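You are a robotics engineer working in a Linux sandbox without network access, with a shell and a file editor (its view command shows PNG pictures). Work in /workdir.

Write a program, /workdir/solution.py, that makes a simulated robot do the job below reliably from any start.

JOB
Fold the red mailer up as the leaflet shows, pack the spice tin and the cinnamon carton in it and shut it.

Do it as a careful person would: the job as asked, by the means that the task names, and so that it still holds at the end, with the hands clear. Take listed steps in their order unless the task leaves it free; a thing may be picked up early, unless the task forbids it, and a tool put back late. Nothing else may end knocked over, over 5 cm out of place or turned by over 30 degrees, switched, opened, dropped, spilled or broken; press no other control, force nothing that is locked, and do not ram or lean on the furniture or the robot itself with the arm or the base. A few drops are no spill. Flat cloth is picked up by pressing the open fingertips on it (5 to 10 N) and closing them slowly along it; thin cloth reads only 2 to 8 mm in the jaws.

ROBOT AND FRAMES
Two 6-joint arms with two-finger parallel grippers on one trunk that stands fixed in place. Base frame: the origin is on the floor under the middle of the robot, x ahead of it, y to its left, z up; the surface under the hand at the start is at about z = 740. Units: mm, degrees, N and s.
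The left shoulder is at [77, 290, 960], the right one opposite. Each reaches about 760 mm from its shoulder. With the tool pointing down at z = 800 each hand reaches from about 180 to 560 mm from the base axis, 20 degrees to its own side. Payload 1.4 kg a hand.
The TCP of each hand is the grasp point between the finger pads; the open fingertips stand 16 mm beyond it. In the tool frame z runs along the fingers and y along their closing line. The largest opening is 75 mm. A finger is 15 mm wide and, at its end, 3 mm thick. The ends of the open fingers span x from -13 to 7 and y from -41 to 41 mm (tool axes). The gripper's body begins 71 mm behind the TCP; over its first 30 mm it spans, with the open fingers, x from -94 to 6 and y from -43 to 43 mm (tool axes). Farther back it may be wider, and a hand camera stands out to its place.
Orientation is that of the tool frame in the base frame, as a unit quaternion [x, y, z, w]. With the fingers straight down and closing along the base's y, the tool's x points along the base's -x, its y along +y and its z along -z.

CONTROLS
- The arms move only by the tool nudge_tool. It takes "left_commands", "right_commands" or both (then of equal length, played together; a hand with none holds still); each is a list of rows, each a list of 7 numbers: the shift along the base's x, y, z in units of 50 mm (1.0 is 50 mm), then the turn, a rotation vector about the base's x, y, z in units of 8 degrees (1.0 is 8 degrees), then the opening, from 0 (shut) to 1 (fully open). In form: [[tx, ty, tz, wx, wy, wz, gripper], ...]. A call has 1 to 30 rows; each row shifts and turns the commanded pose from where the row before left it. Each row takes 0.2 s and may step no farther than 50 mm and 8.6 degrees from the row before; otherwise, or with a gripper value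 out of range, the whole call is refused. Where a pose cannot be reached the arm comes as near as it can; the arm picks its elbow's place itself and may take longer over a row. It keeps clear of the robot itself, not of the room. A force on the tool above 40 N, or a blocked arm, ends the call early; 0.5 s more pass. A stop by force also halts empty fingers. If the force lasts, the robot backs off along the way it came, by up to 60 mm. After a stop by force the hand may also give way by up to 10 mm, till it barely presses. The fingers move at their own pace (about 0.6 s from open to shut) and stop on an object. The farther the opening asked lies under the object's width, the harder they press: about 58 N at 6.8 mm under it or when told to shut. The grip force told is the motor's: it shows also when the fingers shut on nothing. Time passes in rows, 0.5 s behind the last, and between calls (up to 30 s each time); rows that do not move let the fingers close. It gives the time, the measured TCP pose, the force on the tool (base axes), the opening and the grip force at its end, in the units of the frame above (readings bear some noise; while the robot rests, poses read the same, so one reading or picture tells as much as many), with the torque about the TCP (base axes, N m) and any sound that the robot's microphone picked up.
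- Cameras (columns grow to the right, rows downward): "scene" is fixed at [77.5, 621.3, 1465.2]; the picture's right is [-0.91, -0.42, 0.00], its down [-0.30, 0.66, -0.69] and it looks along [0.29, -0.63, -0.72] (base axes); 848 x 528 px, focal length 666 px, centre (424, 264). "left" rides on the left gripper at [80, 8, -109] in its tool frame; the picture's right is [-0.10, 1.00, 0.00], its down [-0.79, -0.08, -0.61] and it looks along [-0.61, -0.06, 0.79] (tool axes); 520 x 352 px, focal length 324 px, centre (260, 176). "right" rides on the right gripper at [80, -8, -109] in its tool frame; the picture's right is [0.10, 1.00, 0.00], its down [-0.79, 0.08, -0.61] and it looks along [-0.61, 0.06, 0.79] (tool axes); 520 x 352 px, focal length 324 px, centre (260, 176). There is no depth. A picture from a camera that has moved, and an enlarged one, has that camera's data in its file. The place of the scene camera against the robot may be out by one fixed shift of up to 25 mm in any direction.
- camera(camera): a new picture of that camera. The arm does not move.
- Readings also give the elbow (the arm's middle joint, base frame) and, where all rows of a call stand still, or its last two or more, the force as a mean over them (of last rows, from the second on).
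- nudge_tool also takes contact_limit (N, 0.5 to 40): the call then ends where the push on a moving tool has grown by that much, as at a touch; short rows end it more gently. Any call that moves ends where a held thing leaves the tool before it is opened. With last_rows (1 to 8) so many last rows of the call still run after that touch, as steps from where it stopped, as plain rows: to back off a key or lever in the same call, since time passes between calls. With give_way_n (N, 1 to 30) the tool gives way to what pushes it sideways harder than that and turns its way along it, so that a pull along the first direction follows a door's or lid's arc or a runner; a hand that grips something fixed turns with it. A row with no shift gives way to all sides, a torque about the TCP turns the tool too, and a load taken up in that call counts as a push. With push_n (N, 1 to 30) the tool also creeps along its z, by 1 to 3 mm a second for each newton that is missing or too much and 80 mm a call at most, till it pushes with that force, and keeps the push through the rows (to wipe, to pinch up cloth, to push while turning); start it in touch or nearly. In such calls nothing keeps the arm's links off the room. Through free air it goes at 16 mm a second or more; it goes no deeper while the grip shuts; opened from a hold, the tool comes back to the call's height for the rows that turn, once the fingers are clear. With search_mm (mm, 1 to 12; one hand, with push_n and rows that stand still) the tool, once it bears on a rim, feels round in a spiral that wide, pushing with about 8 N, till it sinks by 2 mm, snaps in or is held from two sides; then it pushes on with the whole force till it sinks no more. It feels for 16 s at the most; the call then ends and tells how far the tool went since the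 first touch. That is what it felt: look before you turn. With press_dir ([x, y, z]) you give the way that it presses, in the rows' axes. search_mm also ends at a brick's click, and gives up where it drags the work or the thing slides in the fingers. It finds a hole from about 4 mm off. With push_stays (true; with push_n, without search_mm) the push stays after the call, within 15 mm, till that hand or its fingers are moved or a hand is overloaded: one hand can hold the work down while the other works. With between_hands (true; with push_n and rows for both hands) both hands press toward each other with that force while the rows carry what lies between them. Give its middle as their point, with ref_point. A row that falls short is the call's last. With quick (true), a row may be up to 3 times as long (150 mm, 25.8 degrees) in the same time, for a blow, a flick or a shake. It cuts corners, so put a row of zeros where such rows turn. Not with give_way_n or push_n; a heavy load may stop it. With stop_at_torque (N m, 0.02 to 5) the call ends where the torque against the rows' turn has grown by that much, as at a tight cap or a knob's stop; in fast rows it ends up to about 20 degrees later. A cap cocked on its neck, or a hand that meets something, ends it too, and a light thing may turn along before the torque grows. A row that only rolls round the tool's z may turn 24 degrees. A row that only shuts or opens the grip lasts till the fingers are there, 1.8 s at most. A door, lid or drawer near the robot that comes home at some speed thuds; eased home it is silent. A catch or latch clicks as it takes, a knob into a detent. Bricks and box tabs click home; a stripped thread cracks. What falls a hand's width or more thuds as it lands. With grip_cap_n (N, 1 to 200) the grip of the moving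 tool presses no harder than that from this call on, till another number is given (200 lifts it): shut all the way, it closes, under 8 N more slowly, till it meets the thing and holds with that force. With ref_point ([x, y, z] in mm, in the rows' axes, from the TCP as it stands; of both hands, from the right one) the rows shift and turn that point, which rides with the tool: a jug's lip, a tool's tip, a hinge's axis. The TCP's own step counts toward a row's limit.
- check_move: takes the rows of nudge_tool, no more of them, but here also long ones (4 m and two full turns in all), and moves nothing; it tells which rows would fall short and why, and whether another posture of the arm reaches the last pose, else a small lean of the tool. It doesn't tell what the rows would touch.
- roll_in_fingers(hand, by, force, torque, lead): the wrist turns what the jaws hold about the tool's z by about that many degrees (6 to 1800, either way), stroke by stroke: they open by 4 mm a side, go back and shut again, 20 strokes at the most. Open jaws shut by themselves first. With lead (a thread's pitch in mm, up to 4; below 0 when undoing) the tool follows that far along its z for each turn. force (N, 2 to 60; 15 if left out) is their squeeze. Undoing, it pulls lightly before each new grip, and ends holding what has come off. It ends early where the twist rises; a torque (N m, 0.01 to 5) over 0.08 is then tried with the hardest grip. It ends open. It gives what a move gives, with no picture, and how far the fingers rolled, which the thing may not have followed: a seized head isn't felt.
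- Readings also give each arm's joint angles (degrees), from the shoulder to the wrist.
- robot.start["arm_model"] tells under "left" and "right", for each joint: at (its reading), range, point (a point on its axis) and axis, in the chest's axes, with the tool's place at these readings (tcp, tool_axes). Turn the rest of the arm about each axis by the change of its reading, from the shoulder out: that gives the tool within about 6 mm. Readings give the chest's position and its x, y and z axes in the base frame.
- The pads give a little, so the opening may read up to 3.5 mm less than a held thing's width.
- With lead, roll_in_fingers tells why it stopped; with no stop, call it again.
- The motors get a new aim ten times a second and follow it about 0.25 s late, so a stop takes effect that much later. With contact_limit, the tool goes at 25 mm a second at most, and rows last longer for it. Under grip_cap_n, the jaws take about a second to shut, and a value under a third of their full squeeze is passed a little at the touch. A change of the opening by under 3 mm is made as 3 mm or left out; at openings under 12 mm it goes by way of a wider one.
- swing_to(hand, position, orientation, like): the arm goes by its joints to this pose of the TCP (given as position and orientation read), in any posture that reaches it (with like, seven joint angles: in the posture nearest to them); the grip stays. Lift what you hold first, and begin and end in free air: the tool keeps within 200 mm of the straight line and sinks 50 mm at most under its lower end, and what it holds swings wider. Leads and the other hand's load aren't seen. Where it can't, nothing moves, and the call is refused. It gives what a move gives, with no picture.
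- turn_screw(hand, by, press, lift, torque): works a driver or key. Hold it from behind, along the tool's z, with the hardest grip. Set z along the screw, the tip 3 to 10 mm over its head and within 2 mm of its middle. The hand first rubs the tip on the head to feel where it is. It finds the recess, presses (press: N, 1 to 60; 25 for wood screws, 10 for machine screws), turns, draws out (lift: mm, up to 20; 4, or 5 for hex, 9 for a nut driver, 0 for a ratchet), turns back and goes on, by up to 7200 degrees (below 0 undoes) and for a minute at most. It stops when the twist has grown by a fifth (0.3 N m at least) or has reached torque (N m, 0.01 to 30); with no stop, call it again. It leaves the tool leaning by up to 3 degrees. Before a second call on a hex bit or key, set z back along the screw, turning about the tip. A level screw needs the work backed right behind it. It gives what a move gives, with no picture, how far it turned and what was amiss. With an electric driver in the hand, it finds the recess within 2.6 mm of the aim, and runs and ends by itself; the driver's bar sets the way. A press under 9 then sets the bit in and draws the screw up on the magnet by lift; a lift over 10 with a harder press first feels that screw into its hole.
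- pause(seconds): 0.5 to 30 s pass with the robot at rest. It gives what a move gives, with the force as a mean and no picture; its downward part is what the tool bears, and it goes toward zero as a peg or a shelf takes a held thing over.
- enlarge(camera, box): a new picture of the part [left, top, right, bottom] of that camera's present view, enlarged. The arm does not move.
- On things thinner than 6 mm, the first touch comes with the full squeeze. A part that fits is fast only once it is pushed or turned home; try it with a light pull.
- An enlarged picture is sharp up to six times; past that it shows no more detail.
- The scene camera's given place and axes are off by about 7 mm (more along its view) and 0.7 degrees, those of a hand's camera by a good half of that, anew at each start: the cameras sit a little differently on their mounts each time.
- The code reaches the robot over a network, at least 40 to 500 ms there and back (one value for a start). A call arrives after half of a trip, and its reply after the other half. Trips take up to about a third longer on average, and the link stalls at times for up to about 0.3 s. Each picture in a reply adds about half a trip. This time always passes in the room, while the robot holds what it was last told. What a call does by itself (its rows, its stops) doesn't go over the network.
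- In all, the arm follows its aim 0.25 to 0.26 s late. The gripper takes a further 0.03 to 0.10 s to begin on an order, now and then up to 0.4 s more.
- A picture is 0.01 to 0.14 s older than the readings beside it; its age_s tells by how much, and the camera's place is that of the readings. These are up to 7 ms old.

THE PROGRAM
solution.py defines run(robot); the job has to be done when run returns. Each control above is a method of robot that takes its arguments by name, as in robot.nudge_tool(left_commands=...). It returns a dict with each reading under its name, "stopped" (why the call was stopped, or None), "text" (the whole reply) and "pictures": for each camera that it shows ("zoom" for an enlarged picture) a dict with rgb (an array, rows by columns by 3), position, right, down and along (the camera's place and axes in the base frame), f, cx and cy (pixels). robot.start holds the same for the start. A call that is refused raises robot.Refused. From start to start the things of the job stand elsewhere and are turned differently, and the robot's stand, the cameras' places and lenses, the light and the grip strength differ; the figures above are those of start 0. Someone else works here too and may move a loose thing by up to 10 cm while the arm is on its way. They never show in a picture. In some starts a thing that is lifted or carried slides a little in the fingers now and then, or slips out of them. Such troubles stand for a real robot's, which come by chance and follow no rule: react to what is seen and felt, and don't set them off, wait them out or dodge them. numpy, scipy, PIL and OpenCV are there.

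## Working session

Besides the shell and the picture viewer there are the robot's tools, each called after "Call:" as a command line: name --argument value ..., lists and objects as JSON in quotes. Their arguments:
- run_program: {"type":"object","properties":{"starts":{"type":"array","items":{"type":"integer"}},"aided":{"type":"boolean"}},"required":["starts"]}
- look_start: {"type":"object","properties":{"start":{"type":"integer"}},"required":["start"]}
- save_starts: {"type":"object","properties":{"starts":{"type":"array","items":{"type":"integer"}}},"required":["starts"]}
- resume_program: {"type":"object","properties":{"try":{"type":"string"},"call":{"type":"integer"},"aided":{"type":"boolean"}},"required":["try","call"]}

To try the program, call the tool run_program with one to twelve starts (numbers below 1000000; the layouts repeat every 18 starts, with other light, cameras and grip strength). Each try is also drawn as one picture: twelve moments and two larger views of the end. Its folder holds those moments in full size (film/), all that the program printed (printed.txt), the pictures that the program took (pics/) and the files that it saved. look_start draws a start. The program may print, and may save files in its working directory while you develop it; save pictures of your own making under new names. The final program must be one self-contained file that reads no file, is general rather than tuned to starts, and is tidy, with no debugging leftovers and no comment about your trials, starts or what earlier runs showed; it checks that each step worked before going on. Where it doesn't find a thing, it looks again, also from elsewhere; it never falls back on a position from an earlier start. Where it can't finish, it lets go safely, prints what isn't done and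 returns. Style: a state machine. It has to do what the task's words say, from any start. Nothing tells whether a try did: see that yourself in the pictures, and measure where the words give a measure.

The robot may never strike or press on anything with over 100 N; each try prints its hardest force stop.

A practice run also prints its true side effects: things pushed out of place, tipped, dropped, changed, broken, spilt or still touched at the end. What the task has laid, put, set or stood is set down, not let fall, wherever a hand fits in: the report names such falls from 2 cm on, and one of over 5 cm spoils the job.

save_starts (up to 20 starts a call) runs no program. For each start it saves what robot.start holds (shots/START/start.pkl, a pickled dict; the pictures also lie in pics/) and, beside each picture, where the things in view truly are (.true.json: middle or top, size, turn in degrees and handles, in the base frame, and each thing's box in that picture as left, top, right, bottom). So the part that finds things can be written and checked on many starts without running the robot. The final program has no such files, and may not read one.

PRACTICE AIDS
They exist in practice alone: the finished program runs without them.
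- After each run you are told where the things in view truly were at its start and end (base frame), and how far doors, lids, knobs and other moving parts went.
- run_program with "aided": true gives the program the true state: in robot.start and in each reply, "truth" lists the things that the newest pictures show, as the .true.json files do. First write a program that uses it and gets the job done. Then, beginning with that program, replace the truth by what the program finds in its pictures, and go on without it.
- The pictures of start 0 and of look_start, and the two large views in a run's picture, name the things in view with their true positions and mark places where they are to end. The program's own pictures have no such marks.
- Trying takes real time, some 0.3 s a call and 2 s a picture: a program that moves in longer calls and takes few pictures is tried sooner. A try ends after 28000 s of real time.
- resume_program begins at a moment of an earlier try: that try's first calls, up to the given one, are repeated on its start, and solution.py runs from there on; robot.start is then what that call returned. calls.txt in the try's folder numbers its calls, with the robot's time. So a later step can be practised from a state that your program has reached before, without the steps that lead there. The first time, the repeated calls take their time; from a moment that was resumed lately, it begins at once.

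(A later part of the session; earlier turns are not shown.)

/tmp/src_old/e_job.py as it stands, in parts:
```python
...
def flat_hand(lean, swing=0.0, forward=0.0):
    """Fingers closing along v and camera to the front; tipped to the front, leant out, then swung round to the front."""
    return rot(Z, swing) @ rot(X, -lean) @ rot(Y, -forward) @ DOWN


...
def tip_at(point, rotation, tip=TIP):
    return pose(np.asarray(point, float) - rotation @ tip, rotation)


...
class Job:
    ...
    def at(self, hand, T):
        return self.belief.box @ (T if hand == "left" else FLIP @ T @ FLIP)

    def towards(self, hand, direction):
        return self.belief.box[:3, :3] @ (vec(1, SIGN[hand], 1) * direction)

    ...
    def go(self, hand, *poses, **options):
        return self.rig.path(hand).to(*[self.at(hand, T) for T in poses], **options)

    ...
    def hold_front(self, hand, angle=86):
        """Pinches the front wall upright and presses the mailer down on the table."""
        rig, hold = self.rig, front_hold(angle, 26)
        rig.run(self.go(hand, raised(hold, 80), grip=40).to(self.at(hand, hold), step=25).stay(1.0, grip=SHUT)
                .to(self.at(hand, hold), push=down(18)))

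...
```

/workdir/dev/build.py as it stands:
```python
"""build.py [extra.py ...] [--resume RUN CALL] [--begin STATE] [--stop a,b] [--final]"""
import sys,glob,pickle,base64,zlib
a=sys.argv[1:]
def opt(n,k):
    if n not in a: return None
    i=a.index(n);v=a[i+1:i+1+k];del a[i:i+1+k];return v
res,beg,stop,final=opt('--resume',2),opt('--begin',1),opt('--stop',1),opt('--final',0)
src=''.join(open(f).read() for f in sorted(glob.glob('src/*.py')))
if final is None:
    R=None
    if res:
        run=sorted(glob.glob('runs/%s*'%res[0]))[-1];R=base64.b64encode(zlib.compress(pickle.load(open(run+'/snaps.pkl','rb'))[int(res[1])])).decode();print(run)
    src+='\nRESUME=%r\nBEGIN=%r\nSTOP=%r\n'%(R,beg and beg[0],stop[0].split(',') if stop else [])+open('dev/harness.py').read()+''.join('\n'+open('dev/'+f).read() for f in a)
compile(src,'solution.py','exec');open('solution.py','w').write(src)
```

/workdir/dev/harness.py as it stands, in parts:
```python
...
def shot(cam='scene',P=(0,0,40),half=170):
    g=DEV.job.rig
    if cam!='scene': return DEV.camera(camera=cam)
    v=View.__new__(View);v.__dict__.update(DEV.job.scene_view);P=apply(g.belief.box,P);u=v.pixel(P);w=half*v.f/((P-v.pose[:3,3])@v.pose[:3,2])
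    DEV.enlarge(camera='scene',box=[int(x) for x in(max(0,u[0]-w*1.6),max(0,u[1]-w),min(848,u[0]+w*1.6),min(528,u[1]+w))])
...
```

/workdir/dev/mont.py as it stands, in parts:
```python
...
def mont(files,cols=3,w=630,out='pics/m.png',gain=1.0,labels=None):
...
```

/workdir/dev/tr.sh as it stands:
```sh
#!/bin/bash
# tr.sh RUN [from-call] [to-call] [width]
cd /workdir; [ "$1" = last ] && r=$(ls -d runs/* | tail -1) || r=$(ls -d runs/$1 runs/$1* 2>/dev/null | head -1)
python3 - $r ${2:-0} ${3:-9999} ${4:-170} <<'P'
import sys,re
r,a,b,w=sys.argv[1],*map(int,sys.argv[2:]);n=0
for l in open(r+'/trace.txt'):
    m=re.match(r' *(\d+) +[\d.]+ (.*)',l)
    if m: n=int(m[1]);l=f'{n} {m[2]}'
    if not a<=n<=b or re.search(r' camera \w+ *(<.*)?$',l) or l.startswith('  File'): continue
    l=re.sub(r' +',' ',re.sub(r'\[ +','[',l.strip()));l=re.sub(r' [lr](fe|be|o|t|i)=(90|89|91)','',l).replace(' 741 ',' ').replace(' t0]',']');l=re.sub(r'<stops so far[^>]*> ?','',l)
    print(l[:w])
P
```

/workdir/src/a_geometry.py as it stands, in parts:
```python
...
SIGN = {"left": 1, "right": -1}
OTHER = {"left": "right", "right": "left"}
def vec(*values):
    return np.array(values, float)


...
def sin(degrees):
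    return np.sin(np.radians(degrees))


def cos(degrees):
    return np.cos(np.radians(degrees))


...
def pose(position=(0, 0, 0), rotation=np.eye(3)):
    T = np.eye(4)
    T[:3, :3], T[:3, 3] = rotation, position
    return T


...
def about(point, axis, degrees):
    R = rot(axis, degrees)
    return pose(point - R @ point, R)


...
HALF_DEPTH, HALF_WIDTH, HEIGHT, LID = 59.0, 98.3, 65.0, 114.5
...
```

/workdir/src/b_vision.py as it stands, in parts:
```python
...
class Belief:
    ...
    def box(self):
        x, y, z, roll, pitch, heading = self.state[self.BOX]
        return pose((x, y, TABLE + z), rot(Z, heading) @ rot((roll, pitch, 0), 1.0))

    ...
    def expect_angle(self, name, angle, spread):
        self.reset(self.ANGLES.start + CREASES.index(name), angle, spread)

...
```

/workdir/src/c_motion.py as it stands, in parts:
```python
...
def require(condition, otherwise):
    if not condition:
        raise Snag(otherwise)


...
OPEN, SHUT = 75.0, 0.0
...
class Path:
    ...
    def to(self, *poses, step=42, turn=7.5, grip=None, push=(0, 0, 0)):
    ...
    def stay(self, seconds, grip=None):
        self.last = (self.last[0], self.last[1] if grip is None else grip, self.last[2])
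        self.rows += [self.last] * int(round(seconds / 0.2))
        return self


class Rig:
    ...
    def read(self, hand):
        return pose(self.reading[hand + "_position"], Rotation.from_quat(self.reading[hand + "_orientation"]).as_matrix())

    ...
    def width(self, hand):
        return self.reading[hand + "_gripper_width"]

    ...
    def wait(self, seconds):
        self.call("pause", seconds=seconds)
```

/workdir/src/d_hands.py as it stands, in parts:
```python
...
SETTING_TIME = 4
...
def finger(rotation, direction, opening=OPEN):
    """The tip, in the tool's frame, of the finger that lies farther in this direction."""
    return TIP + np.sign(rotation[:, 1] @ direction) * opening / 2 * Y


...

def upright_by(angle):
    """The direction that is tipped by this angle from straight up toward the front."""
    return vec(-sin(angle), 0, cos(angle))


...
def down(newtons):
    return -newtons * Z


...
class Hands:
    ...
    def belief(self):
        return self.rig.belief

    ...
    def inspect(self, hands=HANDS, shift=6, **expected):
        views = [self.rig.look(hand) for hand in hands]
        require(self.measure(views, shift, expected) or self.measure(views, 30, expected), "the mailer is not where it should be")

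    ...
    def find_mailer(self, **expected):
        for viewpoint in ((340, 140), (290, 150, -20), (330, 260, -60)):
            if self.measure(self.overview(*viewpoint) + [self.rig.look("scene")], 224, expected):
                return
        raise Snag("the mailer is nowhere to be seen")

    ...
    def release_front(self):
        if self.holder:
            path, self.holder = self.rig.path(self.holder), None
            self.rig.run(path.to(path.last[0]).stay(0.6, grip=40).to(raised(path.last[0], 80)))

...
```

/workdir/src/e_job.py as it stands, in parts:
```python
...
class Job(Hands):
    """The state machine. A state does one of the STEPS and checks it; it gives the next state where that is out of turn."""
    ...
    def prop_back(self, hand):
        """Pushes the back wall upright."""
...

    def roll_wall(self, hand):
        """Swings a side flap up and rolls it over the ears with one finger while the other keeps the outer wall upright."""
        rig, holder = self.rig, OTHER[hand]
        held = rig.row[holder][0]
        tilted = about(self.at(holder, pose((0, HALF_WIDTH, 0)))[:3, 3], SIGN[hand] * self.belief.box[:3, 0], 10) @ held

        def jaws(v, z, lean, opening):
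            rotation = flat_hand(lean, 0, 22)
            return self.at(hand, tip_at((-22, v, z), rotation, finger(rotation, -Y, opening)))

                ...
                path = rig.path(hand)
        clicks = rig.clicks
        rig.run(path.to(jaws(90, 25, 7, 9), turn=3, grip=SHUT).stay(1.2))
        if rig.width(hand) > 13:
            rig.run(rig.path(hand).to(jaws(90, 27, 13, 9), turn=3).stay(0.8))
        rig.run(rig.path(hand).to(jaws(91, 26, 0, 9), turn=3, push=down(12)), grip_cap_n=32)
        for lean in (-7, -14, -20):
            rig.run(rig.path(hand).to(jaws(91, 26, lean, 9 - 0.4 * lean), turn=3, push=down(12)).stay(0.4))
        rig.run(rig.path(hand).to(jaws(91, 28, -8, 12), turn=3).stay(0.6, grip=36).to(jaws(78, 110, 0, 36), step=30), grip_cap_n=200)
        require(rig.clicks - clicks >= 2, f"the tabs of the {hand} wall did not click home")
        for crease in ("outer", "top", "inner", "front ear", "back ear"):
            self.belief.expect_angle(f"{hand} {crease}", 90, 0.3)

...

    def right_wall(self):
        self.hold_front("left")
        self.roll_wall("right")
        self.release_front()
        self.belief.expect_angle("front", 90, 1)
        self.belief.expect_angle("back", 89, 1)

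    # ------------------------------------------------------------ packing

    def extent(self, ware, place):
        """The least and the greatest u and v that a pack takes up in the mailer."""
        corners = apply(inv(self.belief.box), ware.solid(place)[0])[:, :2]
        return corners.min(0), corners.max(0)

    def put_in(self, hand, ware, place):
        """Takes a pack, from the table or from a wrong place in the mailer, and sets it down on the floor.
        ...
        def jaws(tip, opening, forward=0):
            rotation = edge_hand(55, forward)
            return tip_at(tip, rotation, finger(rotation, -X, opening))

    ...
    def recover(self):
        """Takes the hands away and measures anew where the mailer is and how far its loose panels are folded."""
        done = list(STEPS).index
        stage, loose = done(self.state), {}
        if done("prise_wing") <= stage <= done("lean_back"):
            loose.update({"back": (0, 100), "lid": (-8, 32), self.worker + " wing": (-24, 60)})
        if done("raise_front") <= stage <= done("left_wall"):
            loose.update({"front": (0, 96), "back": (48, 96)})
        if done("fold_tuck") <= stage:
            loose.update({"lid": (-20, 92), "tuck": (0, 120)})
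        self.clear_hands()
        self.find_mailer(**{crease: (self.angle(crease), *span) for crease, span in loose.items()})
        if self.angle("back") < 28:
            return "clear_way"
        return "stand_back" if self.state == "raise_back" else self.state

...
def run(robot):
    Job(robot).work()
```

```bash
cd /workdir; python3 - <<'E'
p='src/e_job.py';s=open(p).read()
old=s[s.index("        rig.run(rig.path(hand).to(jaws(91, 28, -8, 12), turn=3)"):s.index("        require(rig.clicks - clicks >= 2")]
new='''        rig.run(rig.path(hand).to(jaws(91, 28, -20, 17), grip=36).stay(0.6).to(jaws(79, 30, 0, 36), turn=4).to(jaws(78, 110, 0, 36), step=30))
'''
s=s.replace(old,new);open(p,'w').write(s)
E
cat > dev/x11.py <<'E'
def fold_ears(self, hand):
    rig = self.rig
    self.hold_front(OTHER[hand])
    for wall, end in (("front", -1), ("back", 1)):
        def behind(angle, radius=43, gap=4):
            sway = np.interp(angle, (20, 60, 100, 130), (6, 0, 2, 10)) if wall == "back" else 0
            swing = np.interp(angle, (10, 120), (10, 42) if wall == "back" else (0, 18))
            hinge, radius = vec(end * HALF_DEPTH + sway, 95, 31), radius - 5 * (angle > 110)
            return tip_at(hinge + radius * vec(-end * sin(angle), cos(angle), 0) + gap * vec(end * cos(angle), sin(angle), 0),
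                          flat_hand(57, swing))
        start = behind(0, 40, 36 if wall == "front" else 50)
        path = self.go(hand, pose((0, 60, 30)) @ start, grip=SHUT).to(self.at(hand, start), step=30)
        for angle in (10, 35, 60, 80, 100, 122, 145):
            path.to(self.at(hand, behind(angle)), step=14, push=self.towards(hand, -3 * vec(end * cos(angle), sin(angle), 0)))
            if wall=='back':
                rig.run(path);path=rig.path(hand)
                if angle in(10,35,60,100): shot('left');shot(P=(50,-90,40),half=110)
        if path.rows: rig.run(path)
        rig.wait(SETTING_TIME)
        rig.run(self.go(hand, behind(115), behind(85), behind(65, 44, 20), tip_at((end * 10, 185, 50), flat_hand(57, 10))))
    raise Halt
Job.fold_ears=fold_ears
E
python3 dev/build.py x11.py --resume 066_start4 115; dev/tr.sh 066_start4 84 115 150
```

```text
runs/066_start4
84 lean_back l:[92 111 115] lag[0 -3 3] F[6 1 -1] w75 [424 3 742 0] BW=75 LLW=1
85 leave_wing l:[30 189 148] lag[-2 -2 4] F[5 0 -1] w75 [424 3 742 0]
86 lean_back r:[-20 -185 65] lag[0 0 0] F[-1 0 -3] w75 [424 3 742 0]
87 look_over l:[1 216 159] lag[-1 -1 1] F[-4 2 1] w0 r:[-1 -215 161] lag[1 0 -1] F[-4 -2 0] w0 [424 3 742 0]
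fit 0.89/127 [429.1 -0.5 0.2] b=76 lbe=-5 rbe=-9
fit 0.78/116 [429.5 0.5 0.3] b=76 lbe=-5 rbe=-9
--- raise_front @89
90 scoop_front r:[-19 -59 0] lag[4 4 6] F[0 -4 25] w0 [424 3 0]
91 prise l:[-93 56 63] lag[0 0 1] F[1 -1 1] w75 [424 3 0]
fit 0.96/75 [429.2 -4. 0.2] b=76 lbe=-5 rbe=-9
93 prise l:[-93 58 13] lag[0 -2 1] F[-1 1 2] w75 [424 3 0]
94 prise l:[-79 58 12] lag[-7 -3 3] F[-4 1 12] w46 [423 4 1]
95 prise l:[-94 57 12] lag[3 -2 -2] F[3 -1 8] w74 [423 4 1]
96 prise l:[-79 58 16] lag[-4 -3 3] F[-3 1 11] w48 [423 4 1]
97 prise l:[-95 57 15] lag[4 -3 -2] F[2 -2 7] w74 [423 4 1]
98 prise l:[-92 58 62] lag[-1 -2 2] F[3 -2 0] w75 [423 4 1]
fit 0.97/77 [428.6 -1.5 0.6] b=76 lbe=-5 rbe=-9
100 prise l:[-92 58 14] lag[0 -2 1] F[0 0 3] w75 [423 4 1]
101 prise l:[-86 59 16] lag[0 -5 0] F[-4 1 13] w66 [423 4 1] FW=23
102 prise l:[-93 57 12] lag[1 -3 -2] F[3 -1 8] w74 [423 4 1] FW=5
103 prise l:[-81 59 15] lag[-3 -4 4] F[-4 2 12] w48 [423 4 1] FW=9
104 prise l:[-96 57 15] lag[4 -3 -2] F[-2 1 8] w74 [423 4 1]
105 prise l:[-92 59 61] lag[-1 -2 3] F[5 -3 -2] w75 [423 4 1]
fit 0.95/75 [428. -2.9 0.9] f=10 b=76 lbe=-5 rbe=-9
107 scoop_front l:[-13 62 77] lag[-11 -4 -7] F[-6 3 1] w75 r:[-22 -53 -4] lag[8 2 9] F[5 -4 24] w0 [427 5 -1] FW=104
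108 scoop_front l:[-13 62 77] lag[-11 -4 -7] F[-6 2 1] w75 r:[-22 -53 -4] lag[8 1 9] F[6 -5 24] w0 [427 5 -1]
109 scoop_front l:[-68 58 25] lag[0 0 2] F[-3 2 2] w66 r:[-16 -53 1] lag[2 1 5] F[-2 -4 23] w0 [427 5 -1] FW=56
110 scoop_front r:[-17 -49 93] lag[3 -2 3] F[2 0 -3] w0 [426 5 -1]
111 raise_front l:[-68 61 18] lag[1 -3 7] F[-2 0 1] w2 [420 3 742 1] FW=70
112 raise_front l:[-56 60 18] lag[3 -2 7] F[-5 2 2] w2 r:[-1 -213 161] lag[1 -2 -1] F[-5 -2 -2] w0 [420 3 1] FW=104
113 pause [420 3 1]
114 raise_front l:[-62 64 18] lag[1 -6 8] F[0 0 15] w2 [380 10 742 0] FW=86
fit 0.75/101 [388. 6.2 -0.2] f=86 b=76 lbe=-5 rbe=-9
--- right_ears @115
```

Call:
resume_program --try "066_start4" --call 115 --aided true

```text
start 4: the program ran to its end; ended at 261 s after 21 calls; force stops 0; side effects: parcel front is still touched; picture: runs/070_start4/film.png
truly, at the start (base frame, mm): red mailer middle [432.0, 31.0, 741.0], turned -79.0 degrees; spice tin middle [591.0, 270.0, 750.0], turned 146.0 degrees; red mailer inside top [436.0, 32.0, 743.0], turned -79.0 degrees; cinnamon carton middle [561.0, -371.0, 750.0], turned 145.0 degrees; red mailer left inner wall middle [394.0, 229.0, 741.0], turned to 0.0 degrees (shut 90.0, open 0.0); red mailer left wall top middle [401.0, 195.0, 741.0], turned to 0.0 degrees (shut 90.0, open 0.0); red mailer left outer wall middle [407.0, 159.0, 741.0], turned to -0.0 degrees (shut 90.0, open 0.0); red mailer right inner wall middle [471.0, -168.0, 741.0], turned to 0.0 degrees (shut 90.0, open 0.0); red mailer left front ear middle [321.0, 133.0, 741.0], turned to -0.0 degrees (shut 90.0, open 0.0)
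truly, at the end (base frame, mm): red mailer middle [379.0, 14.0, 742.0], turned -89.0 degrees; spice tin middle [594.0, 264.0, 750.0], turned 147.0 degrees; red mailer inside top [383.0, 14.0, 743.0], turned -89.0 degrees; cinnamon carton middle [561.0, -371.0, 750.0], turned 145.0 degrees; red mailer right inner wall middle [382.0, -188.0, 742.0], turned to 0.4 degrees (shut 90.0, open 0.0); red mailer front wall middle [318.0, 13.0, 774.0], turned to 86.5 degrees (shut 90.0, open 0.0); red mailer left front ear middle [317.0, 134.0, 773.0], turned to 0.0 degrees (shut 90.0, open 0.0); red mailer right wall top middle [381.0, -153.0, 742.0], turned to 0.1 degrees (shut 90.0, open 0.0); red mailer right outer wall middle [381.0, -117.0, 742.0], turned to 0.0 degrees (shut 90.0, open 0.0); red mailer right back ear middle [429.0, -103.0, 774.0], turned to 29.2 degrees (shut 90.0, open 0.0); red mailer left outer wall middle [377.0, 145.0, 742.0], turned to 0.5 degrees (shut 90.0, open 0.0); red mailer right front ear middle [346.0, -81.0, 774.0], turned to 90.4 degrees (shut 90.0, open 0.0); red mailer right lid wing middle [448.0, -96.0, 864.0], turned to 0.8 degrees (shut 90.0, open 0.0); red mailer left wall top middle [377.0, 181.0, 742.0], turned to -0.0 degrees (shut 90.0, open 0.0); red mailer back wall middle [441.0, 15.0, 774.0], turned to 85.6 degrees (shut 90.0, open 0.0); red mailer left back ear middle [442.0, 136.0, 772.0], turned to -6.9 degrees (shut 90.0, open 0.0)
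truly, parts that move: red mailer left inner wall turns from 90 (shut) to 0 (open) degrees: 0 at the start, -0.1 to 0 on the way, -0.1 at the end; red mailer left wall top turns from 90 (shut) to 0 (open) degrees: 0 at the start, -0.3 to 0 on the way, -0 at the end; red mailer left outer wall turns from 90 (shut) to 0 (open) degrees: -0 at the start, -0 to 0.5 on the way, 0.5 at the end; red mailer right inner wall turns from 90 (shut) to 0 (open) degrees: 0 at the start, 0 to 0.8 on the way, 0.4 at the end; red mailer left front ear turns from 90 (shut) to 0 (open) degrees: -0 at the start, -0 to -0 on the way, 0 at the end; red mailer right front ear turns from 90 (shut) to 0 (open) degrees: -0 at the start, -0 to 156.5 on the way, 90.4 at the end; red mailer right wall top turns from 90 (shut) to 0 (open) degrees: 0 at the start, -0.7 to 0.1 on the way, 0.1 at the end; red mailer right outer wall turns from 90 (shut) to 0 (open) degrees: -0 at the start, -0.1 to 0.7 on the way, 0 at the end
again {'prise_wing': 3}
```

```bash
cd /workdir; dev/tr.sh last 115 140 160; ls runs/070_start4/pics | head -30; cat dev/mont.py
```

```text
116 fold_ears r:[-31 -75 31] lag[7 -3 0] F[4 -2 -4] w0 [380 10 742 0] BW=75 carton[561 -371 750 145 0] FW=86 LBE=-7 RBE=-10 RFE=130 tin[594 264 750 147 0]
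117 fold_ears r:[-43 -64 30] lag[9 -2 1] F[3 0 -2] w0 [380 10 742 0] RFE=156
118 pause [380 10 742 0]
119 fold_ears r:[-13 -187 49] lag[3 2 1] F[0 1 -2] w0 [380 10 0] RFE=90
120 fold_ears r:[53 -135 27] lag[9 -3 4] F[6 -1 -4] w0 [380 10 742 0] BW=88 RBE=16
122 enlarge scene <4.26 times; it has an f, cx and cy of its own:>
123 fold_ears r:[40 -132 31] lag[1 0 0] F[4 -2 -2] w0 [380 10 742 0] BW=95 RBE=28
125 enlarge scene <4.26 times; it has an f, cx and cy of its own:>
126 fold_ears r:[39 -124 36] lag[-16 4 -5] F[6 -3 0] w0 [378 9 742 -1]
128 enlarge scene <4.26 times; it has an f, cx and cy of its own:>
129 fold_ears r:[41 -118 36] lag[-22 12 -5] F[5 -7 -4] w0 [378 9 742 -1] RBE=33
130 fold_ears r:[44 -109 35] lag[-26 18 -4] F[4 -7 1] w0 [379 10 742 0] RBE=43
132 enlarge scene <4.26 times; it has an f, cx and cy of its own:>
133 fold_ears r:[57 -95 36] lag[-25 17 -5] F[1 -8 1] w0 [382 14 2] BW=93 RBE=52
134 fold_ears r:[69 -88 35] lag[-25 22 -4] F[-1 -7 3] w0 [384 17 4] BW=89 RBE=55
135 pause [384 17 4]
136 fold_ears r:[11 -186 49] lag[-1 1 1] F[-3 2 2] w0 [379 14 742 1] BW=86 RBE=29
--- end
142_right.json
142_right.png
149_left.json
149_left.png
150_zoom.json
150_zoom.png
152_left.json
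152_left.png
153_zoom.json
153_zoom.png
155_left.json
155_left.png
156_zoom.json
156_zoom.png
159_left.json
159_left.png
160_zoom.json
160_zoom.png
import sys,glob,cv2,numpy as np,os
def mont(files,cols=3,w=630,out='pics/m.png',gain=1.0,labels=None):
    ims=[]
    for i,f in enumerate(files):
        im=cv2.imread(f) if isinstance(f,str) else f
        h=int(w*528/848)
        s=min(w/im.shape[1],h/im.shape[0]);im=cv2.resize(im,None,fx=s,fy=s,interpolation=cv2.INTER_AREA if s<1 else cv2.INTER_CUBIC)
        im=np.clip(im*gain,0,255).astype(np.uint8)
        c=np.zeros((h,w,3),np.uint8);c[:im.shape[0],:im.shape[1]]=im[:h,:w]
        t=labels[i] if labels else (os.path.basename(f)[:-4] if isinstance(f,str) else str(i))
        cv2.putText(c,t,(4,16),0,0.5,(0,0,0),3);cv2.putText(c,t,(4,16),0,0.5,(0,255,255),1)
        ims.append(c)
    while len(ims)%cols: ims.append(ims[0]*0)
    cv2.imwrite(out,np.vstack([np.hstack(ims[i:i+cols]) for i in range(0,len(ims),cols)]))
if __name__=='__main__':
    run=sorted(glob.glob('runs/%s*'%sys.argv[1]))[-1] if sys.argv[1]!='last' else sorted(glob.glob('runs/*'))[-1]
    pat=sys.argv[2] if len(sys.argv)>2 else '*'
    fs=[f for f in sorted(glob.glob(f'{run}/pics/*{pat}*.png')) if not os.path.basename(f).startswith('000')]
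    sl=sys.argv[3] if len(sys.argv)>3 else ':'
    fs=eval(f'fs[{sl}]') if ':' in sl else [fs[int(i)] for i in sl.split(',')]
    cols=int(sys.argv[4]) if len(sys.argv)>4 else 3
    w=int(sys.argv[5]) if len(sys.argv)>5 else 520
    mont(fs,cols,w,gain=float(sys.argv[6]) if len(sys.argv)>6 else 1.0);print(run,len(fs))
```

```bash
cd /workdir; python3 dev/mont.py last '*' 3,4,5,6 2 640 1.4
```

```text
runs/070_start4 4
```

View /workdir/pics/m.png

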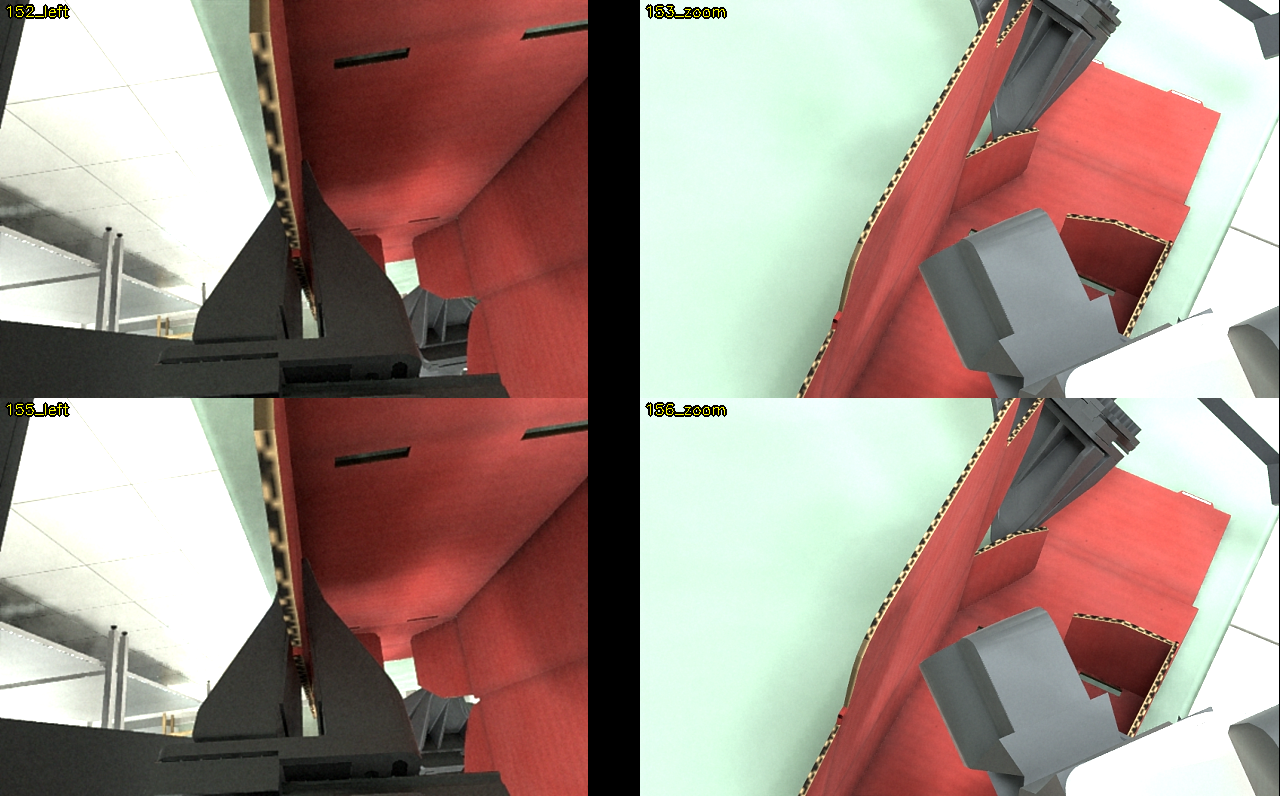

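```bash
cd /workdir; python3 - <<'E'
p='src/e_job.py';s=open(p).read()
s=s.replace('''                sway = np.interp(angle, (20, 60, 100, 130), (6, 0, 2, 10)) if wall == "back" else 0
                swing = np.interp(angle, (10, 120), (10, 42) if wall == "back" else (0, 18))
                hinge, radius = vec(end * HALF_DEPTH + sway, 95, 31), radius - 5 * (angle > 110)
''','''                sway = np.interp(angle, (20, 60, 100, 130), (4, 1, 2, 10)) if wall == "back" else 0
                height = np.interp(angle, (70, 110), (15, 31)) if wall == "back" else 31
                swing = np.interp(angle, (10, 120), (10, 42) if wall == "back" else (0, 18))
                hinge, radius = vec(end * HALF_DEPTH + sway, 95, height), radius - 5 * (angle > 110)
''')
open(p,'w').write(s)
p='dev/x11.py';s=open(p).read()
s=s.replace('''            sway = np.interp(angle, (20, 60, 100, 130), (6, 0, 2, 10)) if wall == "back" else 0
''','''            sway = np.interp(angle, (20, 60, 100, 130), (4, 1, 2, 10)) if wall == "back" else 0
            height = np.interp(angle, (70, 110), (15, 31)) if wall == "back" else 31
''').replace("95, 31), radius","95, height), radius").replace("                if angle in(10,35,60,100): shot('left');shot(P=(50,-90,40),half=110)\n","")
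open(p,'w').write(s)
E
python3 dev/build.py x11.py --resume 066_start4 115
```

```text
runs/066_start4
```

Call:
resume_program --try "066_start4" --call 115 --aided true

```text
start 4: the program ran to its end; ended at 260 s after 13 calls; force stops 0; side effects: parcel front is still touched; picture: runs/071_start4/film.png
truly, at the start (base frame, mm): red mailer middle [432.0, 31.0, 741.0], turned -79.0 degrees; spice tin middle [591.0, 270.0, 750.0], turned 146.0 degrees; red mailer inside top [436.0, 32.0, 743.0], turned -79.0 degrees; cinnamon carton middle [561.0, -371.0, 750.0], turned 145.0 degrees; red mailer left inner wall middle [394.0, 229.0, 741.0], turned to 0.0 degrees (shut 90.0, open 0.0); red mailer left wall top middle [401.0, 195.0, 741.0], turned to 0.0 degrees (shut 90.0, open 0.0); red mailer left outer wall middle [407.0, 159.0, 741.0], turned to -0.0 degrees (shut 90.0, open 0.0); red mailer right inner wall middle [471.0, -168.0, 741.0], turned to 0.0 degrees (shut 90.0, open 0.0); red mailer left front ear middle [321.0, 133.0, 741.0], turned to -0.0 degrees (shut 90.0, open 0.0)
truly, at the end (base frame, mm): red mailer middle [380.0, 10.0, 741.0], turned -90.0 degrees; spice tin middle [594.0, 264.0, 750.0], turned 147.0 degrees; red mailer inside top [384.0, 10.0, 743.0], turned -90.0 degrees; cinnamon carton middle [561.0, -371.0, 750.0], turned 145.0 degrees; red mailer front wall middle [319.0, 10.0, 774.0], turned to 85.7 degrees (shut 90.0, open 0.0); red mailer right inner wall middle [381.0, -192.0, 742.0], turned to 0.4 degrees (shut 90.0, open 0.0); red mailer left front ear middle [319.0, 131.0, 773.0], turned to 0.0 degrees (shut 90.0, open 0.0); red mailer right wall top middle [381.0, -157.0, 742.0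], turned to -0.4 degrees (shut 90.0, open 0.0); red mailer right outer wall middle [381.0, -121.0, 742.0], turned to 0.1 degrees (shut 90.0, open 0.0); red mailer left outer wall middle [380.0, 141.0, 742.0], turned to 0.5 degrees (shut 90.0, open 0.0); red mailer right back ear middle [428.0, -88.0, 781.0], turned to 84.1 degrees (shut 90.0, open 0.0); red mailer right front ear middle [345.0, -85.0, 775.0], turned to 91.2 degrees (shut 90.0, open 0.0); red mailer left wall top middle [380.0, 177.0, 742.0], turned to -0.0 degrees (shut 90.0, open 0.0); red mailer right lid wing middle [489.0, -101.0, 854.0], turned to 0.8 degrees (shut 90.0, open 0.0); red mailer back wall middle [453.0, 10.0, 771.0], turned to 66.0 degrees (shut 90.0, open 0.0); red mailer left back ear middle [455.0, 131.0, 769.0], turned to -6.9 degrees (shut 90.0, open 0.0)
truly, parts that move: red mailer left inner wall turns from 90 (shut) to 0 (open) degrees: 0 at the start, -0.1 to 0 on the way, -0.1 at the end; red mailer left wall top turns from 90 (shut) to 0 (open) degrees: 0 at the start, 0 to 0 on the way, -0 at the end; red mailer left outer wall turns from 90 (shut) to 0 (open) degrees: -0 at the start, -0 to 0.5 on the way, 0.5 at the end; red mailer right inner wall turns from 90 (shut) to 0 (open) degrees: 0 at the start, 0 to 0.4 on the way, 0.4 at the end; red mailer left front ear turns from 90 (shut) to 0 (open) degrees: -0 at the start, -0 to -0 on the way, 0 at the end; red mailer front wall turns from 90 (shut) to 0 (open) degrees: 85.8 at the start, 85.7 to 85.8 on the way, 85.7 at the end; red mailer right lid wing turns from 90 (shut) to 0 (open) degrees: 0.8 at the start, 0.8 to 0.8 on the way, 0.8 at the end; red mailer back wall turns from 90 (shut) to 0 (open) degrees: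 75.4 at the start, 59.6 to 80.7 on the way, 66 at the end
again {'prise_wing': 3}
```

```bash
cd /workdir; dev/tr.sh last 119 140 160
```

```text
119 fold_ears r:[-13 -186 49] lag[3 1 1] F[0 1 -2] w0 [380 10 0] RFE=91
120 fold_ears r:[51 -135 12] lag[8 -3 3] F[5 0 -2] w0 [380 10 742 0] BW=80 RBE=20
121 fold_ears r:[33 -129 13] lag[8 -4 2] F[4 -2 -3] w0 [380 10 742 0] RBE=45
122 fold_ears r:[15 -116 14] lag[10 -4 1] F[3 -1 -4] w0 [380 10 742 0] RBE=71
123 fold_ears r:[11 -101 19] lag[8 -5 0] F[2 -2 -1] w0 [380 10 742 0] RBE=88
124 fold_ears r:[15 -88 28] lag[3 -4 -1] F[2 -2 -2] w0 [380 10 742 0] RBE=104
125 fold_ears r:[32 -74 34] lag[0 -5 -3] F[0 -2 0] w0 [380 10 742 0] BW=75 RBE=127
126 fold_ears r:[52 -64 40] lag[-8 -2 -9] F[-2 -2 -1] w0 [380 10 0] BW=60 RBE=146
127 pause [380 10 0]
128 fold_ears r:[12 -185 49] lag[-2 0 1] F[-4 2 2] w0 [380 10 0] BW=66 RBE=84
--- end
```

```bash
cd /workdir; python3 - <<'E'
p='src/e_job.py';s=open(p).read()
old=s[s.index("    def roll_wall(self, hand):"):s.index("    # ------------------------------------------------------------ packing")]
new='''    def lift_flap(self, hand):
        """The other hand tips the mailer, so that a finger gets under the flat side flap and can swing it up."""
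        rig, holder = self.rig, OTHER[hand]
        held = rig.row[holder][0]
        tilted = about(self.at(holder, pose((0, HALF_WIDTH, 0)))[:3, 3], SIGN[hand] * self.belief.box[:3, 0], 10) @ held
        rig.run(rig.path(holder).to(held, push=down(3)).to(tilted, turn=3, push=down(3)),
                self.go(hand, astride(246, 110, 45), astride(246, 30, 45), grip=SHUT).to(self.at(hand, astride(244, 12, 45)), step=10))
        rig.run(self.go(hand, astride(203, 12, 48), step=12))
        rig.run(rig.path(holder).to(held, turn=3, push=down(3)).to(held, push=down(18)))
        path = rig.path(hand)
        for angle, opening in ((15, 0), (30, 0), (45, 0), (62, 58), (78, 58), (92, 58)):
            path.to(self.at(hand, astride(HALF_WIDTH + 105 * cos(angle), 105 * sin(angle), 50, opening)), step=12, grip=opening,
                    push=self.towards(hand, 2.5 * vec(0, -sin(angle), cos(angle))))
        rig.run(path)

    def catch_flap(self, hand):
        """Takes a side flap that stands curled between the open jaws and pushes its outer wall upright."""
        path = self.go(hand, astride(175, 150, 55, OPEN), astride(170, 94, 55, OPEN), grip=OPEN)
        path.to(self.at(hand, astride(95, 94, 55, OPEN)), step=15)
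        self.rig.run(path.to(self.at(hand, astride(60, 101, 55, OPEN)), step=8, push=self.towards(hand, -3 * Y)))

    def roll_wall(self, hand, curl):
        """One finger rolls the flap over the ears while the other keeps the outer wall upright, and levers its tabs home."""
        rig, clicks = self.rig, self.rig.clicks

        def jaws(*where):
            return self.at(hand, astride(*where))

        path = rig.path(hand)
        for roll, lean, opening, newtons in ((22, 56, 58, 4), (45, 56, 59, 5), (68, 46, 59, 5), (90, 32, 57, 4), (106, 25, 53, 4),
                                             (122, 17, 46, 4), (137, 9, 38, 3), (152, 2, 29, 2), (163, 2, 20, 0), (172, 5, 13, 0)):
            v, z = vec(95, 66) + 44 * vec(-sin(roll), cos(roll)) + 4 * vec(cos(roll), sin(roll))
            if roll >= min(curl, 68):
                path.to(jaws(v, z, lean, opening), step=6, turn=4, grip=opening,
                        push=self.towards(hand, -newtons * vec(0, cos(min(roll, 90)), sin(min(roll, 90)))))
            if roll in (45, 90, 122, 152):
                rig.run(path)
                path = rig.path(hand)
        rig.run(path.to(jaws(90, 25, 7, 9), turn=3, grip=SHUT).stay(1.2))
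        if rig.width(hand) > 13:
            rig.run(rig.path(hand).to(jaws(90, 27, 13, 9), turn=3).stay(0.8))
        rig.run(rig.path(hand).to(jaws(91, 26, 0, 9), turn=3, push=down(12)), grip_cap_n=32)
        for lean in (-7, -14, -20):
            rig.run(rig.path(hand).to(jaws(91, 26, lean, 9 - 0.4 * lean), turn=3, push=down(12)).stay(0.4))
        rig.run(rig.path(hand).to(jaws(91, 28, -20, 17), grip=36).stay(0.6).to(jaws(79, 30, 0, 36), turn=4)
                .to(jaws(78, 110, 0, 36), step=30), grip_cap_n=200)
        for crease in ("outer", "top", "inner"):
            self.belief.expect_angle(f"{hand} {crease}", 90 if rig.clicks > clicks else 50, 5)

    def wall_stands(self, hand):
        """Looks along a side wall, which springs outward unless its tabs hold it."""
        creases = [f"{hand} {name}" for name in ("outer", "top", "inner")]
        self.rig.run(self.go(hand, tip_at((-30, 115, 150), flat_hand(0, 0, 6)), grip=OPEN))
        self.inspect([hand], 4, **{crease: (self.angle(crease), 0, 92) for crease in creases})
        if min(map(self.angle, creases)) < 75:
            return False
        for crease in creases + [hand + " front ear", hand + " back ear"]:
            self.belief.expect_angle(crease, 90, 0.3)
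        return True

    def lock_wall(self, hand):
        self.hold_front(OTHER[hand])
        if self.visits[self.state] > 1 and self.wall_stands(hand):
            return None
        if hand == "left":
            self.prop_back(hand)
        curl = self.angle(hand + " top") + self.angle(hand + " inner")
        if self.angle(hand + " outer") < 22:
            self.lift_flap(hand)
        else:
            self.catch_flap(hand)
        self.roll_wall(hand, curl)
        return None if self.wall_stands(hand) else self.state

    def left_wall(self):
        return self.lock_wall("left")

    def right_wall(self):
        if self.lock_wall("right"):
            return "right_wall"
        self.release_front()
        self.belief.expect_angle("front", 90, 1)
        self.belief.expect_angle("back", 89, 1)
        return None

'''
s=s.replace(old,new)
s=s.replace('''        if done("fold_tuck") <= stage:
''','''        if self.state in ("left_wall", "right_wall"):
            loose.update({self.state.replace("wall", name): (0, 92) for name in ("outer", "top", "inner")})
        if done("fold_tuck") <= stage:
''')
s=s.replace('''        self.find_mailer(**{crease: (self.angle(crease), *span)''','''        self.find_mailer(**{crease: (self.angle(crease), *span)''').replace('{self.state.replace("wall", name): (0, 92) for','{self.state.replace("_wall", " " + name): (0, 92) for')
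open(p,'w').write(s)
p='src/d_hands.py';s=open(p).read()
s=s.replace('''def upright_by(angle):''','''def astride(v, z, lean, opening=SHUT):
    """The pose for work on a side wall, given by where the inner fingertip is."""
    rotation = flat_hand(lean, 0, 22)
    return tip_at((-22, v, z), rotation, finger(rotation, -Y, opening))


def upright_by(angle):''')
open(p,'w').write(s)
E
cat > dev/x12.py <<'E'
_lw=Job.left_wall
def left_wall(self):
    self.visits['left_wall']=max(self.visits['left_wall'],2);return _lw(self)
Job.left_wall=left_wall
E
python3 dev/build.py x12.py --resume 066_start8 154 --begin left_wall --stop pack_tin
```

```text
runs/066_start8
```

Call:
resume_program --try "066_start8" --call 154 --aided true

```text
start 8: the program ran to its end; ended at 484 s after 64 calls; force stops 0; side effects: parcel flap is still touched; picture: runs/072_start8/film.png
truly, at the start (base frame, mm): red mailer middle [352.0, -23.0, 741.0], turned -55.0 degrees; spice tin middle [304.0, 250.0, 750.0], turned -39.0 degrees; red mailer inside top [355.0, -21.0, 743.0], turned -55.0 degrees; cinnamon carton middle [360.0, -345.0, 750.0], turned -44.0 degrees; red mailer right front ear middle [348.0, -174.0, 741.0], turned to -0.0 degrees (shut 90.0, open 0.0); red mailer front wall middle [277.0, -75.0, 741.0], turned to 0.0 degrees (shut 90.0, open 0.0); red mailer right outer wall middle [427.0, -130.0, 741.0], turned to -0.0 degrees (shut 90.0, open 0.0); red mailer right wall top middle [448.0, -159.0, 741.0], turned to 0.0 degrees (shut 90.0, open 0.0); red mailer left outer wall middle [277.0, 84.0, 741.0], turned to -0.0 degrees (shut 90.0, open 0.0); red mailer left wall top middle [256.0, 114.0, 741.0], turned to 0.0 degrees (shut 90.0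, open 0.0); red mailer left inner wall middle [236.0, 143.0, 741.0], turned to 0.0 degrees (shut 90.0, open 0.0); red mailer left front ear middle [209.0, 25.0, 741.0], turned to -0.0 degrees (shut 90.0, open 0.0); red mailer right inner wall middle [468.0, -188.0, 741.0], turned to 0.0 degrees (shut 90.0, open 0.0); red mailer left back ear middle [356.0, 128.0, 741.0], turned to 0.0 degrees (shut 90.0, open 0.0); red mailer right back ear middle [496.0, -70.0, 741.0], turned to 0.0 degrees (shut 90.0, open 0.0); red mailer back wall middle [427.0, 30.0, 741.0], turned to -0.0 degrees (shut 90.0, open 0.0)
truly, at the end (base frame, mm): red mailer middle [393.0, 1.0, 742.0], turned -88.0 degrees; spice tin middle [320.0, 334.0, 750.0], turned -9.0 degrees; red mailer inside top [397.0, 1.0, 743.0], turned -88.0 degrees; cinnamon carton middle [360.0, -345.0, 750.0], turned -44.0 degrees; red mailer left wall top middle [390.0, 96.0, 807.0], turned to 80.4 degrees (shut 90.0, open 0.0); red mailer right lid wing middle [456.0, -108.0, 864.0], turned to -0.6 degrees (shut 90.0, open 0.0); red mailer front wall middle [334.0, -1.0, 774.0], turned to 89.2 degrees (shut 90.0, open 0.0); red mailer left inner wall middle [390.0, 93.0, 776.0], turned to 98.8 degrees (shut 90.0, open 0.0); red mailer left outer wall middle [390.0, 100.0, 774.0], turned to 89.6 degrees (shut 90.0, open 0.0); red mailer right wall top middle [397.0, -94.0, 807.0], turned to 87.6 degrees (shut 90.0, open 0.0); red mailer left lid wing middle [447.0, 114.0, 865.0], turned to 2.6 degrees (shut 90.0, open 0.0); red mailer lid middle [452.0, 3.0, 864.0], turned to 0.9 degrees (shut 90.0, open 0.0); red mailer tuck flap middle [451.0, 3.0, 950.0], turned to 0.5 degrees (shut 90.0, open 0.0); red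 mailer right outer wall middle [397.0, -97.0, 774.0], turned to 89.6 degrees (shut 90.0, open 0.0); red mailer right inner wall middle [397.0, -90.0, 775.0], turned to 91.8 degrees (shut 90.0, open 0.0); red mailer back wall middle [453.0, 3.0, 774.0], turned to 89.7 degrees (shut 90.0, open 0.0)
truly, parts that move: red mailer right front ear turns from 90 (shut) to 0 (open) degrees: -0 at the start, -6.4 to 159.7 on the way, 89.5 at the end; red mailer front wall turns from 90 (shut) to 0 (open) degrees: 0 at the start, 0 to 103.1 on the way, 89.2 at the end; red mailer right outer wall turns from 90 (shut) to 0 (open) degrees: -0 at the start, -0.3 to 90.4 on the way, 89.6 at the end; red mailer right wall top turns from 90 (shut) to 0 (open) degrees: 0 at the start, -0.8 to 98.6 on the way, 87.6 at the end; red mailer left outer wall turns from 90 (shut) to 0 (open) degrees: -0 at the start, -0 to 90.4 on the way, 89.6 at the end; red mailer left wall top turns from 90 (shut) to 0 (open) degrees: 0 at the start, -0.2 to 97.6 on the way, 80.4 at the end; red mailer left inner wall turns from 90 (shut) to 0 (open) degrees: 0 at the start, -0.3 to 110.3 on the way, 98.8 at the end; red mailer left front ear turns from 90 (shut) to 0 (open) degrees: -0 at the start, -0 to 163.4 on the way, 89.5 at the end
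@156 Could not lock the left wall: the mailer is not where it should be
@205 Could not lock the right wall: the mailer is not where it should be
again {'left_ears': 2, 'left_wall': 3, 'right_wall': 3}
```

```bash
cd /workdir; dev/tr.sh last 154 240 160
```

```text
155 wall_stands l:[-31 113 149] lag[1 2 1] F[-2 -1 0] w75 [394 0 1] BW=87 carton[360 -345 750 -44 0] FW=86 LBE=86 LFE=88 LIW=62 LLW=2 LOW=52 LWT=52 RBE=85 RFE=9
fit 0.49/42 [385.6 4.2 0.9] f=86 b=65 lw=2 lo=60 lt=23 li=86 rfe=88 rbe=85
fit 0.20/15 [364.4 28.2 -7.6] f=86 b=65 lw=2 lo=83 lt=8 li=86 rfe=88 rbe=81
!!! Could not lock the left wall: the mailer is not where it should be
157 let_go l:[-31 112 149] lag[0 1 0] F[-3 2 -1] w75 [394 0 1]
158 let_go l:[-39 113 267] lag[0 0 2] F[-5 4 -3] w75 [394 0 1]
159 let_go r:[-63 -60 25] lag[-2 -1 -2] F[1 0 1] w16 [405 2 743 2 t1] FW=67 LIW=61
160 let_go r:[-66 -98 172] lag[-2 1 1] F[0 0 -3] w16 [403 -9 6] BW=82 FW=60
161 overview l:[-50 136 242] lag[1 1 2] F[2 -2 1] w75 r:[-53 -144 243] lag[0 1 1] F[-6 -3 -3] w75 [403 -9 6]
fit 0.69/120 [396.8 -10.9 5.8] f=64 b=81 lw=2 lo=84 lt=86 li=88 rfe=88 rbe=86
fit 0.71/204 [399. -10.1 5.6] f=64 b=81 lw=2 lo=82 lt=85 li=85 rfe=87 rbe=87
fit 0.31/64 [399.2 -10.2 5.6] f=63 b=81 lw=2 lo=82 lt=86 li=85 rfe=86 rbe=86
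--- left_wall @164
165 hold_front r:[-69 -56 23] lag[-1 -2 0] F[-1 0 1] w2 [406 -8 742 6 t1] FW=62
166 hold_front r:[-60 -57 24] lag[0 -1 1] F[-3 1 6] w2 [406 -8 6] FW=85
167 hold_front r:[-55 -60 25] lag[-6 2 1] F[2 -1 3] w2 [399 -4 0]
168 hold_front r:[-56 -62 23] lag[-4 4 3] F[1 0 17] w2 [399 -3 742 0] FW=83
169 wall_stands l:[-31 115 150] lag[1 0 0] F[1 0 2] w75 [399 -3 0]
fit 0.97/84 [392.8 -5.2 0.1] f=86 b=81 lw=2 lo=53 lt=28 li=84 rfe=86 rbe=86
171 prop_back l:[58 193 50] lag[2 2 4] F[5 2 -3] w0 [397 -2 1] BW=88
172 prop_back l:[30 202 73] lag[0 3 1] F[5 2 -3] w0 [397 -2 1]
173 catch_flap l:[-27 81 67] lag[5 0 3] F[0 3 -1] w75 [398 -2 742 1] LBE=90 LFE=90 LOW=90
174 roll_wall l:[-29 83 44] lag[7 -8 11] F[0 2 -1] w56 [399 -3 1] LBE=88 LIW=64 LOW=81
175 roll_wall l:[-29 83 32] lag[7 -5 8] F[-2 1 3] w46 [399 -3 742 1] LFE=89 LIW=80 LOW=86 LWT=55
176 roll_wall l:[-29 88 25] lag[7 -3 4] F[-6 4 2] w28 [399 -3 1] LIW=86 LOW=88 LWT=71
177 roll_wall l:[-27 100 22] lag[5 -6 3] F[3 -7 -1] w9 [399 -1 742 1 t1] LIW=110 LOW=90 LWT=70
178 roll_wall l:[-28 100 20] lag[6 -4 6] F[-3 4 9] w9 [399 -1 1] LIW=106 LWT=74
179 roll_wall l:[-27 99 19] lag[5 -2 7] F[-4 9 9] w11 [400 -1 742 0] LBE=90 LIW=102 LWT=78
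180 roll_wall l:[-27 101 20] lag[5 -3 8] F[-3 10 9] w16 <heard:click, click> [400 -2 742 0] LIW=100 LWT=80
181 roll_wall l:[-27 102 21] lag[5 -3 8] F[-2 12 9] w21 [400 -2 743 0 t1]
182 roll_wall l:[-22 94 111] lag[0 2 -1] F[-1 1 -1] w36 [400 -2 745 0 t3] FW=86
183 wall_stands l:[-31 113 151] lag[1 2 -1] F[-1 1 0] w75 [400 -2 745 0 t3]
fit 0.61/49 [386.1 -3. 0.6] f=86 b=81 lw=2 lt=88 li=88 rfe=86 rbe=85
--- right_wall @184
185 hold_front l:[-55 57 28] lag[-5 1 -2] F[0 0 1] w2 [398 -1 744 1 t3]
186 hold_front l:[-57 58 26] lag[-4 0 0] F[0 1 20] w2 [398 -1 744 1 t3]
187 release_front r:[-60 -58 107] lag[-3 4 -1] F[0 0 -3] w40 [398 -2 744 1 t2]
188 wall_stands r:[-29 -116 150] lag[-1 1 0] F[-5 -2 -2] w75 [398 -2 744 1 t3]
fit 0.65/79 [390.8 -3.1 0.3] f=86 b=81 lw=2 rfe=86 rbe=86 ro=3
190 lift_flap l:[-61 62 35] lag[-5 1 -3] F[2 -1 1] w2 r:[-23 -244 13] lag[1 0 -1] F[0 -1 2] w0 [397 0 760 1 t10]
191 lift_flap r:[-23 -203 12] lag[1 0 0] F[0 -2 2] w0 [398 0 760 1 t10] ROW=2
192 lift_flap l:[-63 58 26] lag[-3 0 0] F[-1 1 19] w2 [398 0 744 1 t2] RIW=7 ROW=14 RWT=8
193 lift_flap r:[-25 -110 84] lag[3 -3 -1] F[1 -1 -3] w58 [398 0 744 1 t2] RBE=90 RIW=6 ROW=90 RWT=6
194 roll_wall r:[-25 -82 73] lag[3 -1 3] F[-1 -3 4] w58 [398 0 744 1 t2] RIW=13 RWT=37
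195 roll_wall r:[-23 -80 49] lag[1 4 6] F[0 0 1] w58 [398 0 743 1 t1] RIW=11 RWT=87
196 roll_wall r:[-23 -77 38] lag[1 -1 1] F[-3 -2 4] w46 [398 0 743 1 t2] RIW=26 RWT=98
197 roll_wall r:[-22 -82 31] lag[0 -3 -2] F[-2 -1 3] w28 [398 0 743 2 t2] RFE=90 RIW=54
198 roll_wall r:[-21 -92 31] lag[-1 -3 -7] F[0 2 4] w12 [398 0 743 2 t1] RIW=105 RWT=71
199 roll_wall r:[-22 -93 28] lag[0 -3 -2] F[-1 -1 15] w9 [399 0 1] FW=84 RIW=110
200 roll_wall r:[-22 -92 27] lag[0 -5 -1] F[-3 -6 13] w10 [399 0 1] RIW=104 RWT=76
201 roll_wall r:[-22 -93 27] lag[0 -5 0] F[-2 -6 12] w15 <heard:click, click> [399 0 1] RIW=94 RWT=86
202 roll_wall r:[-22 -95 27] lag[0 -4 2] F[-2 -9 14] w19 [399 0 1] RIW=92 RWT=89
203 roll_wall r:[-20 -97 111] lag[-2 1 -1] F[0 -1 -2] w36 [398 0 746 1 t5] FW=89
204 wall_stands r:[-30 -115 152] lag[0 0 -2] F[-6 -3 -2] w75 [398 0 746 1 t4]
fit 0.57/54 [393.1 -1.2 -0.5] f=86 b=81 lw=2 rfe=86 rbe=85 rt=88 ri=88
fit 0.58/55 [393.3 -0.4 -0.6] f=86 b=81 lw=2 rfe=86 rbe=85 rt=88 ri=88
!!! Could not lock the right wall: the mailer is not where it should be
206 let_go r:[-31 -116 153] lag[1 0 -1] F[-3 0 -1] w75 [398 0 746 1 t4]
207 let_go r:[-37 -116 242] lag[0 1 0] F[-4 -3 -4] w75 [398 0 746 1 t5]
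208 let_go l:[-61 57 27] lag[-1 1 -1] F[-2 2 1] w16 [396 0 2] BW=89
209 let_go l:[-69 93 176] lag[1 -1 1] F[-1 0 -3] w16 [394 1 2]
210 overview l:[-54 143 245] lag[2 1 -1] F[-6 2 -2] w75 r:[-54 -137 242] lag[1 0 2] F[3 2 0] w75 [394 1 2]
fit 0.60/132 [390.6 0.7 1.7] f=86 b=81 lw=2 rfe=86 rbe=86 rt=85 ri=88
fit 0.67/144 [391. -0.1 1.6] f=86 b=81 lw=2 rfe=85 rbe=85 rt=86 ri=88
fit 0.59/108 [390.8 -0.6 1.6] f=86 b=81 lw=2 rfe=85 rbe=85 rt=86 ri=88
--- right_wall @213
214 hold_front l:[-64 58 26] lag[3 0 0] F[0 0 2] w2 [392 0 745 1 t4]
215 hold_front l:[-64 60 24] lag[4 -2 2] F[-1 -2 23] w2 [392 0 746 1 t4]
216 wall_stands r:[-21 -116 163] lag[-9 1 -13] F[0 -2 4] w75 [393 1 742 2] FW=86
fit 0.71/47 [381.1 2.3 1.1] f=86 b=81 lw=2 rfe=85 rbe=85 rt=84 ri=88
218 release_front l:[-53 53 105] lag[1 1 1] F[-1 0 -3] w40 [393 1 742 2] FW=89
--- pack_tin @218
--- end
```

```bash
cd /workdir; ls runs/072_start8/fit_* | tr '\n' ' '; python3 -c "
import sys;sys.path.insert(0,'dev')
from mont import mont
mont(['runs/072_start8/fit_%s.jpg'%n for n in('170_left','184_left','189_right','205_right')],2,560,gain=1.2)"
```

```text
runs/072_start8/fit_156_left.jpg runs/072_start8/fit_164_left.jpg runs/072_start8/fit_164_right.jpg runs/072_start8/fit_164_scene.jpg runs/072_start8/fit_170_left.jpg runs/072_start8/fit_184_left.jpg runs/072_start8/fit_189_right.jpg runs/072_start8/fit_205_right.jpg runs/072_start8/fit_213_left.jpg runs/072_start8/fit_213_right.jpg runs/072_start8/fit_213_scene.jpg runs/072_start8/fit_217_right.jpg 
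```

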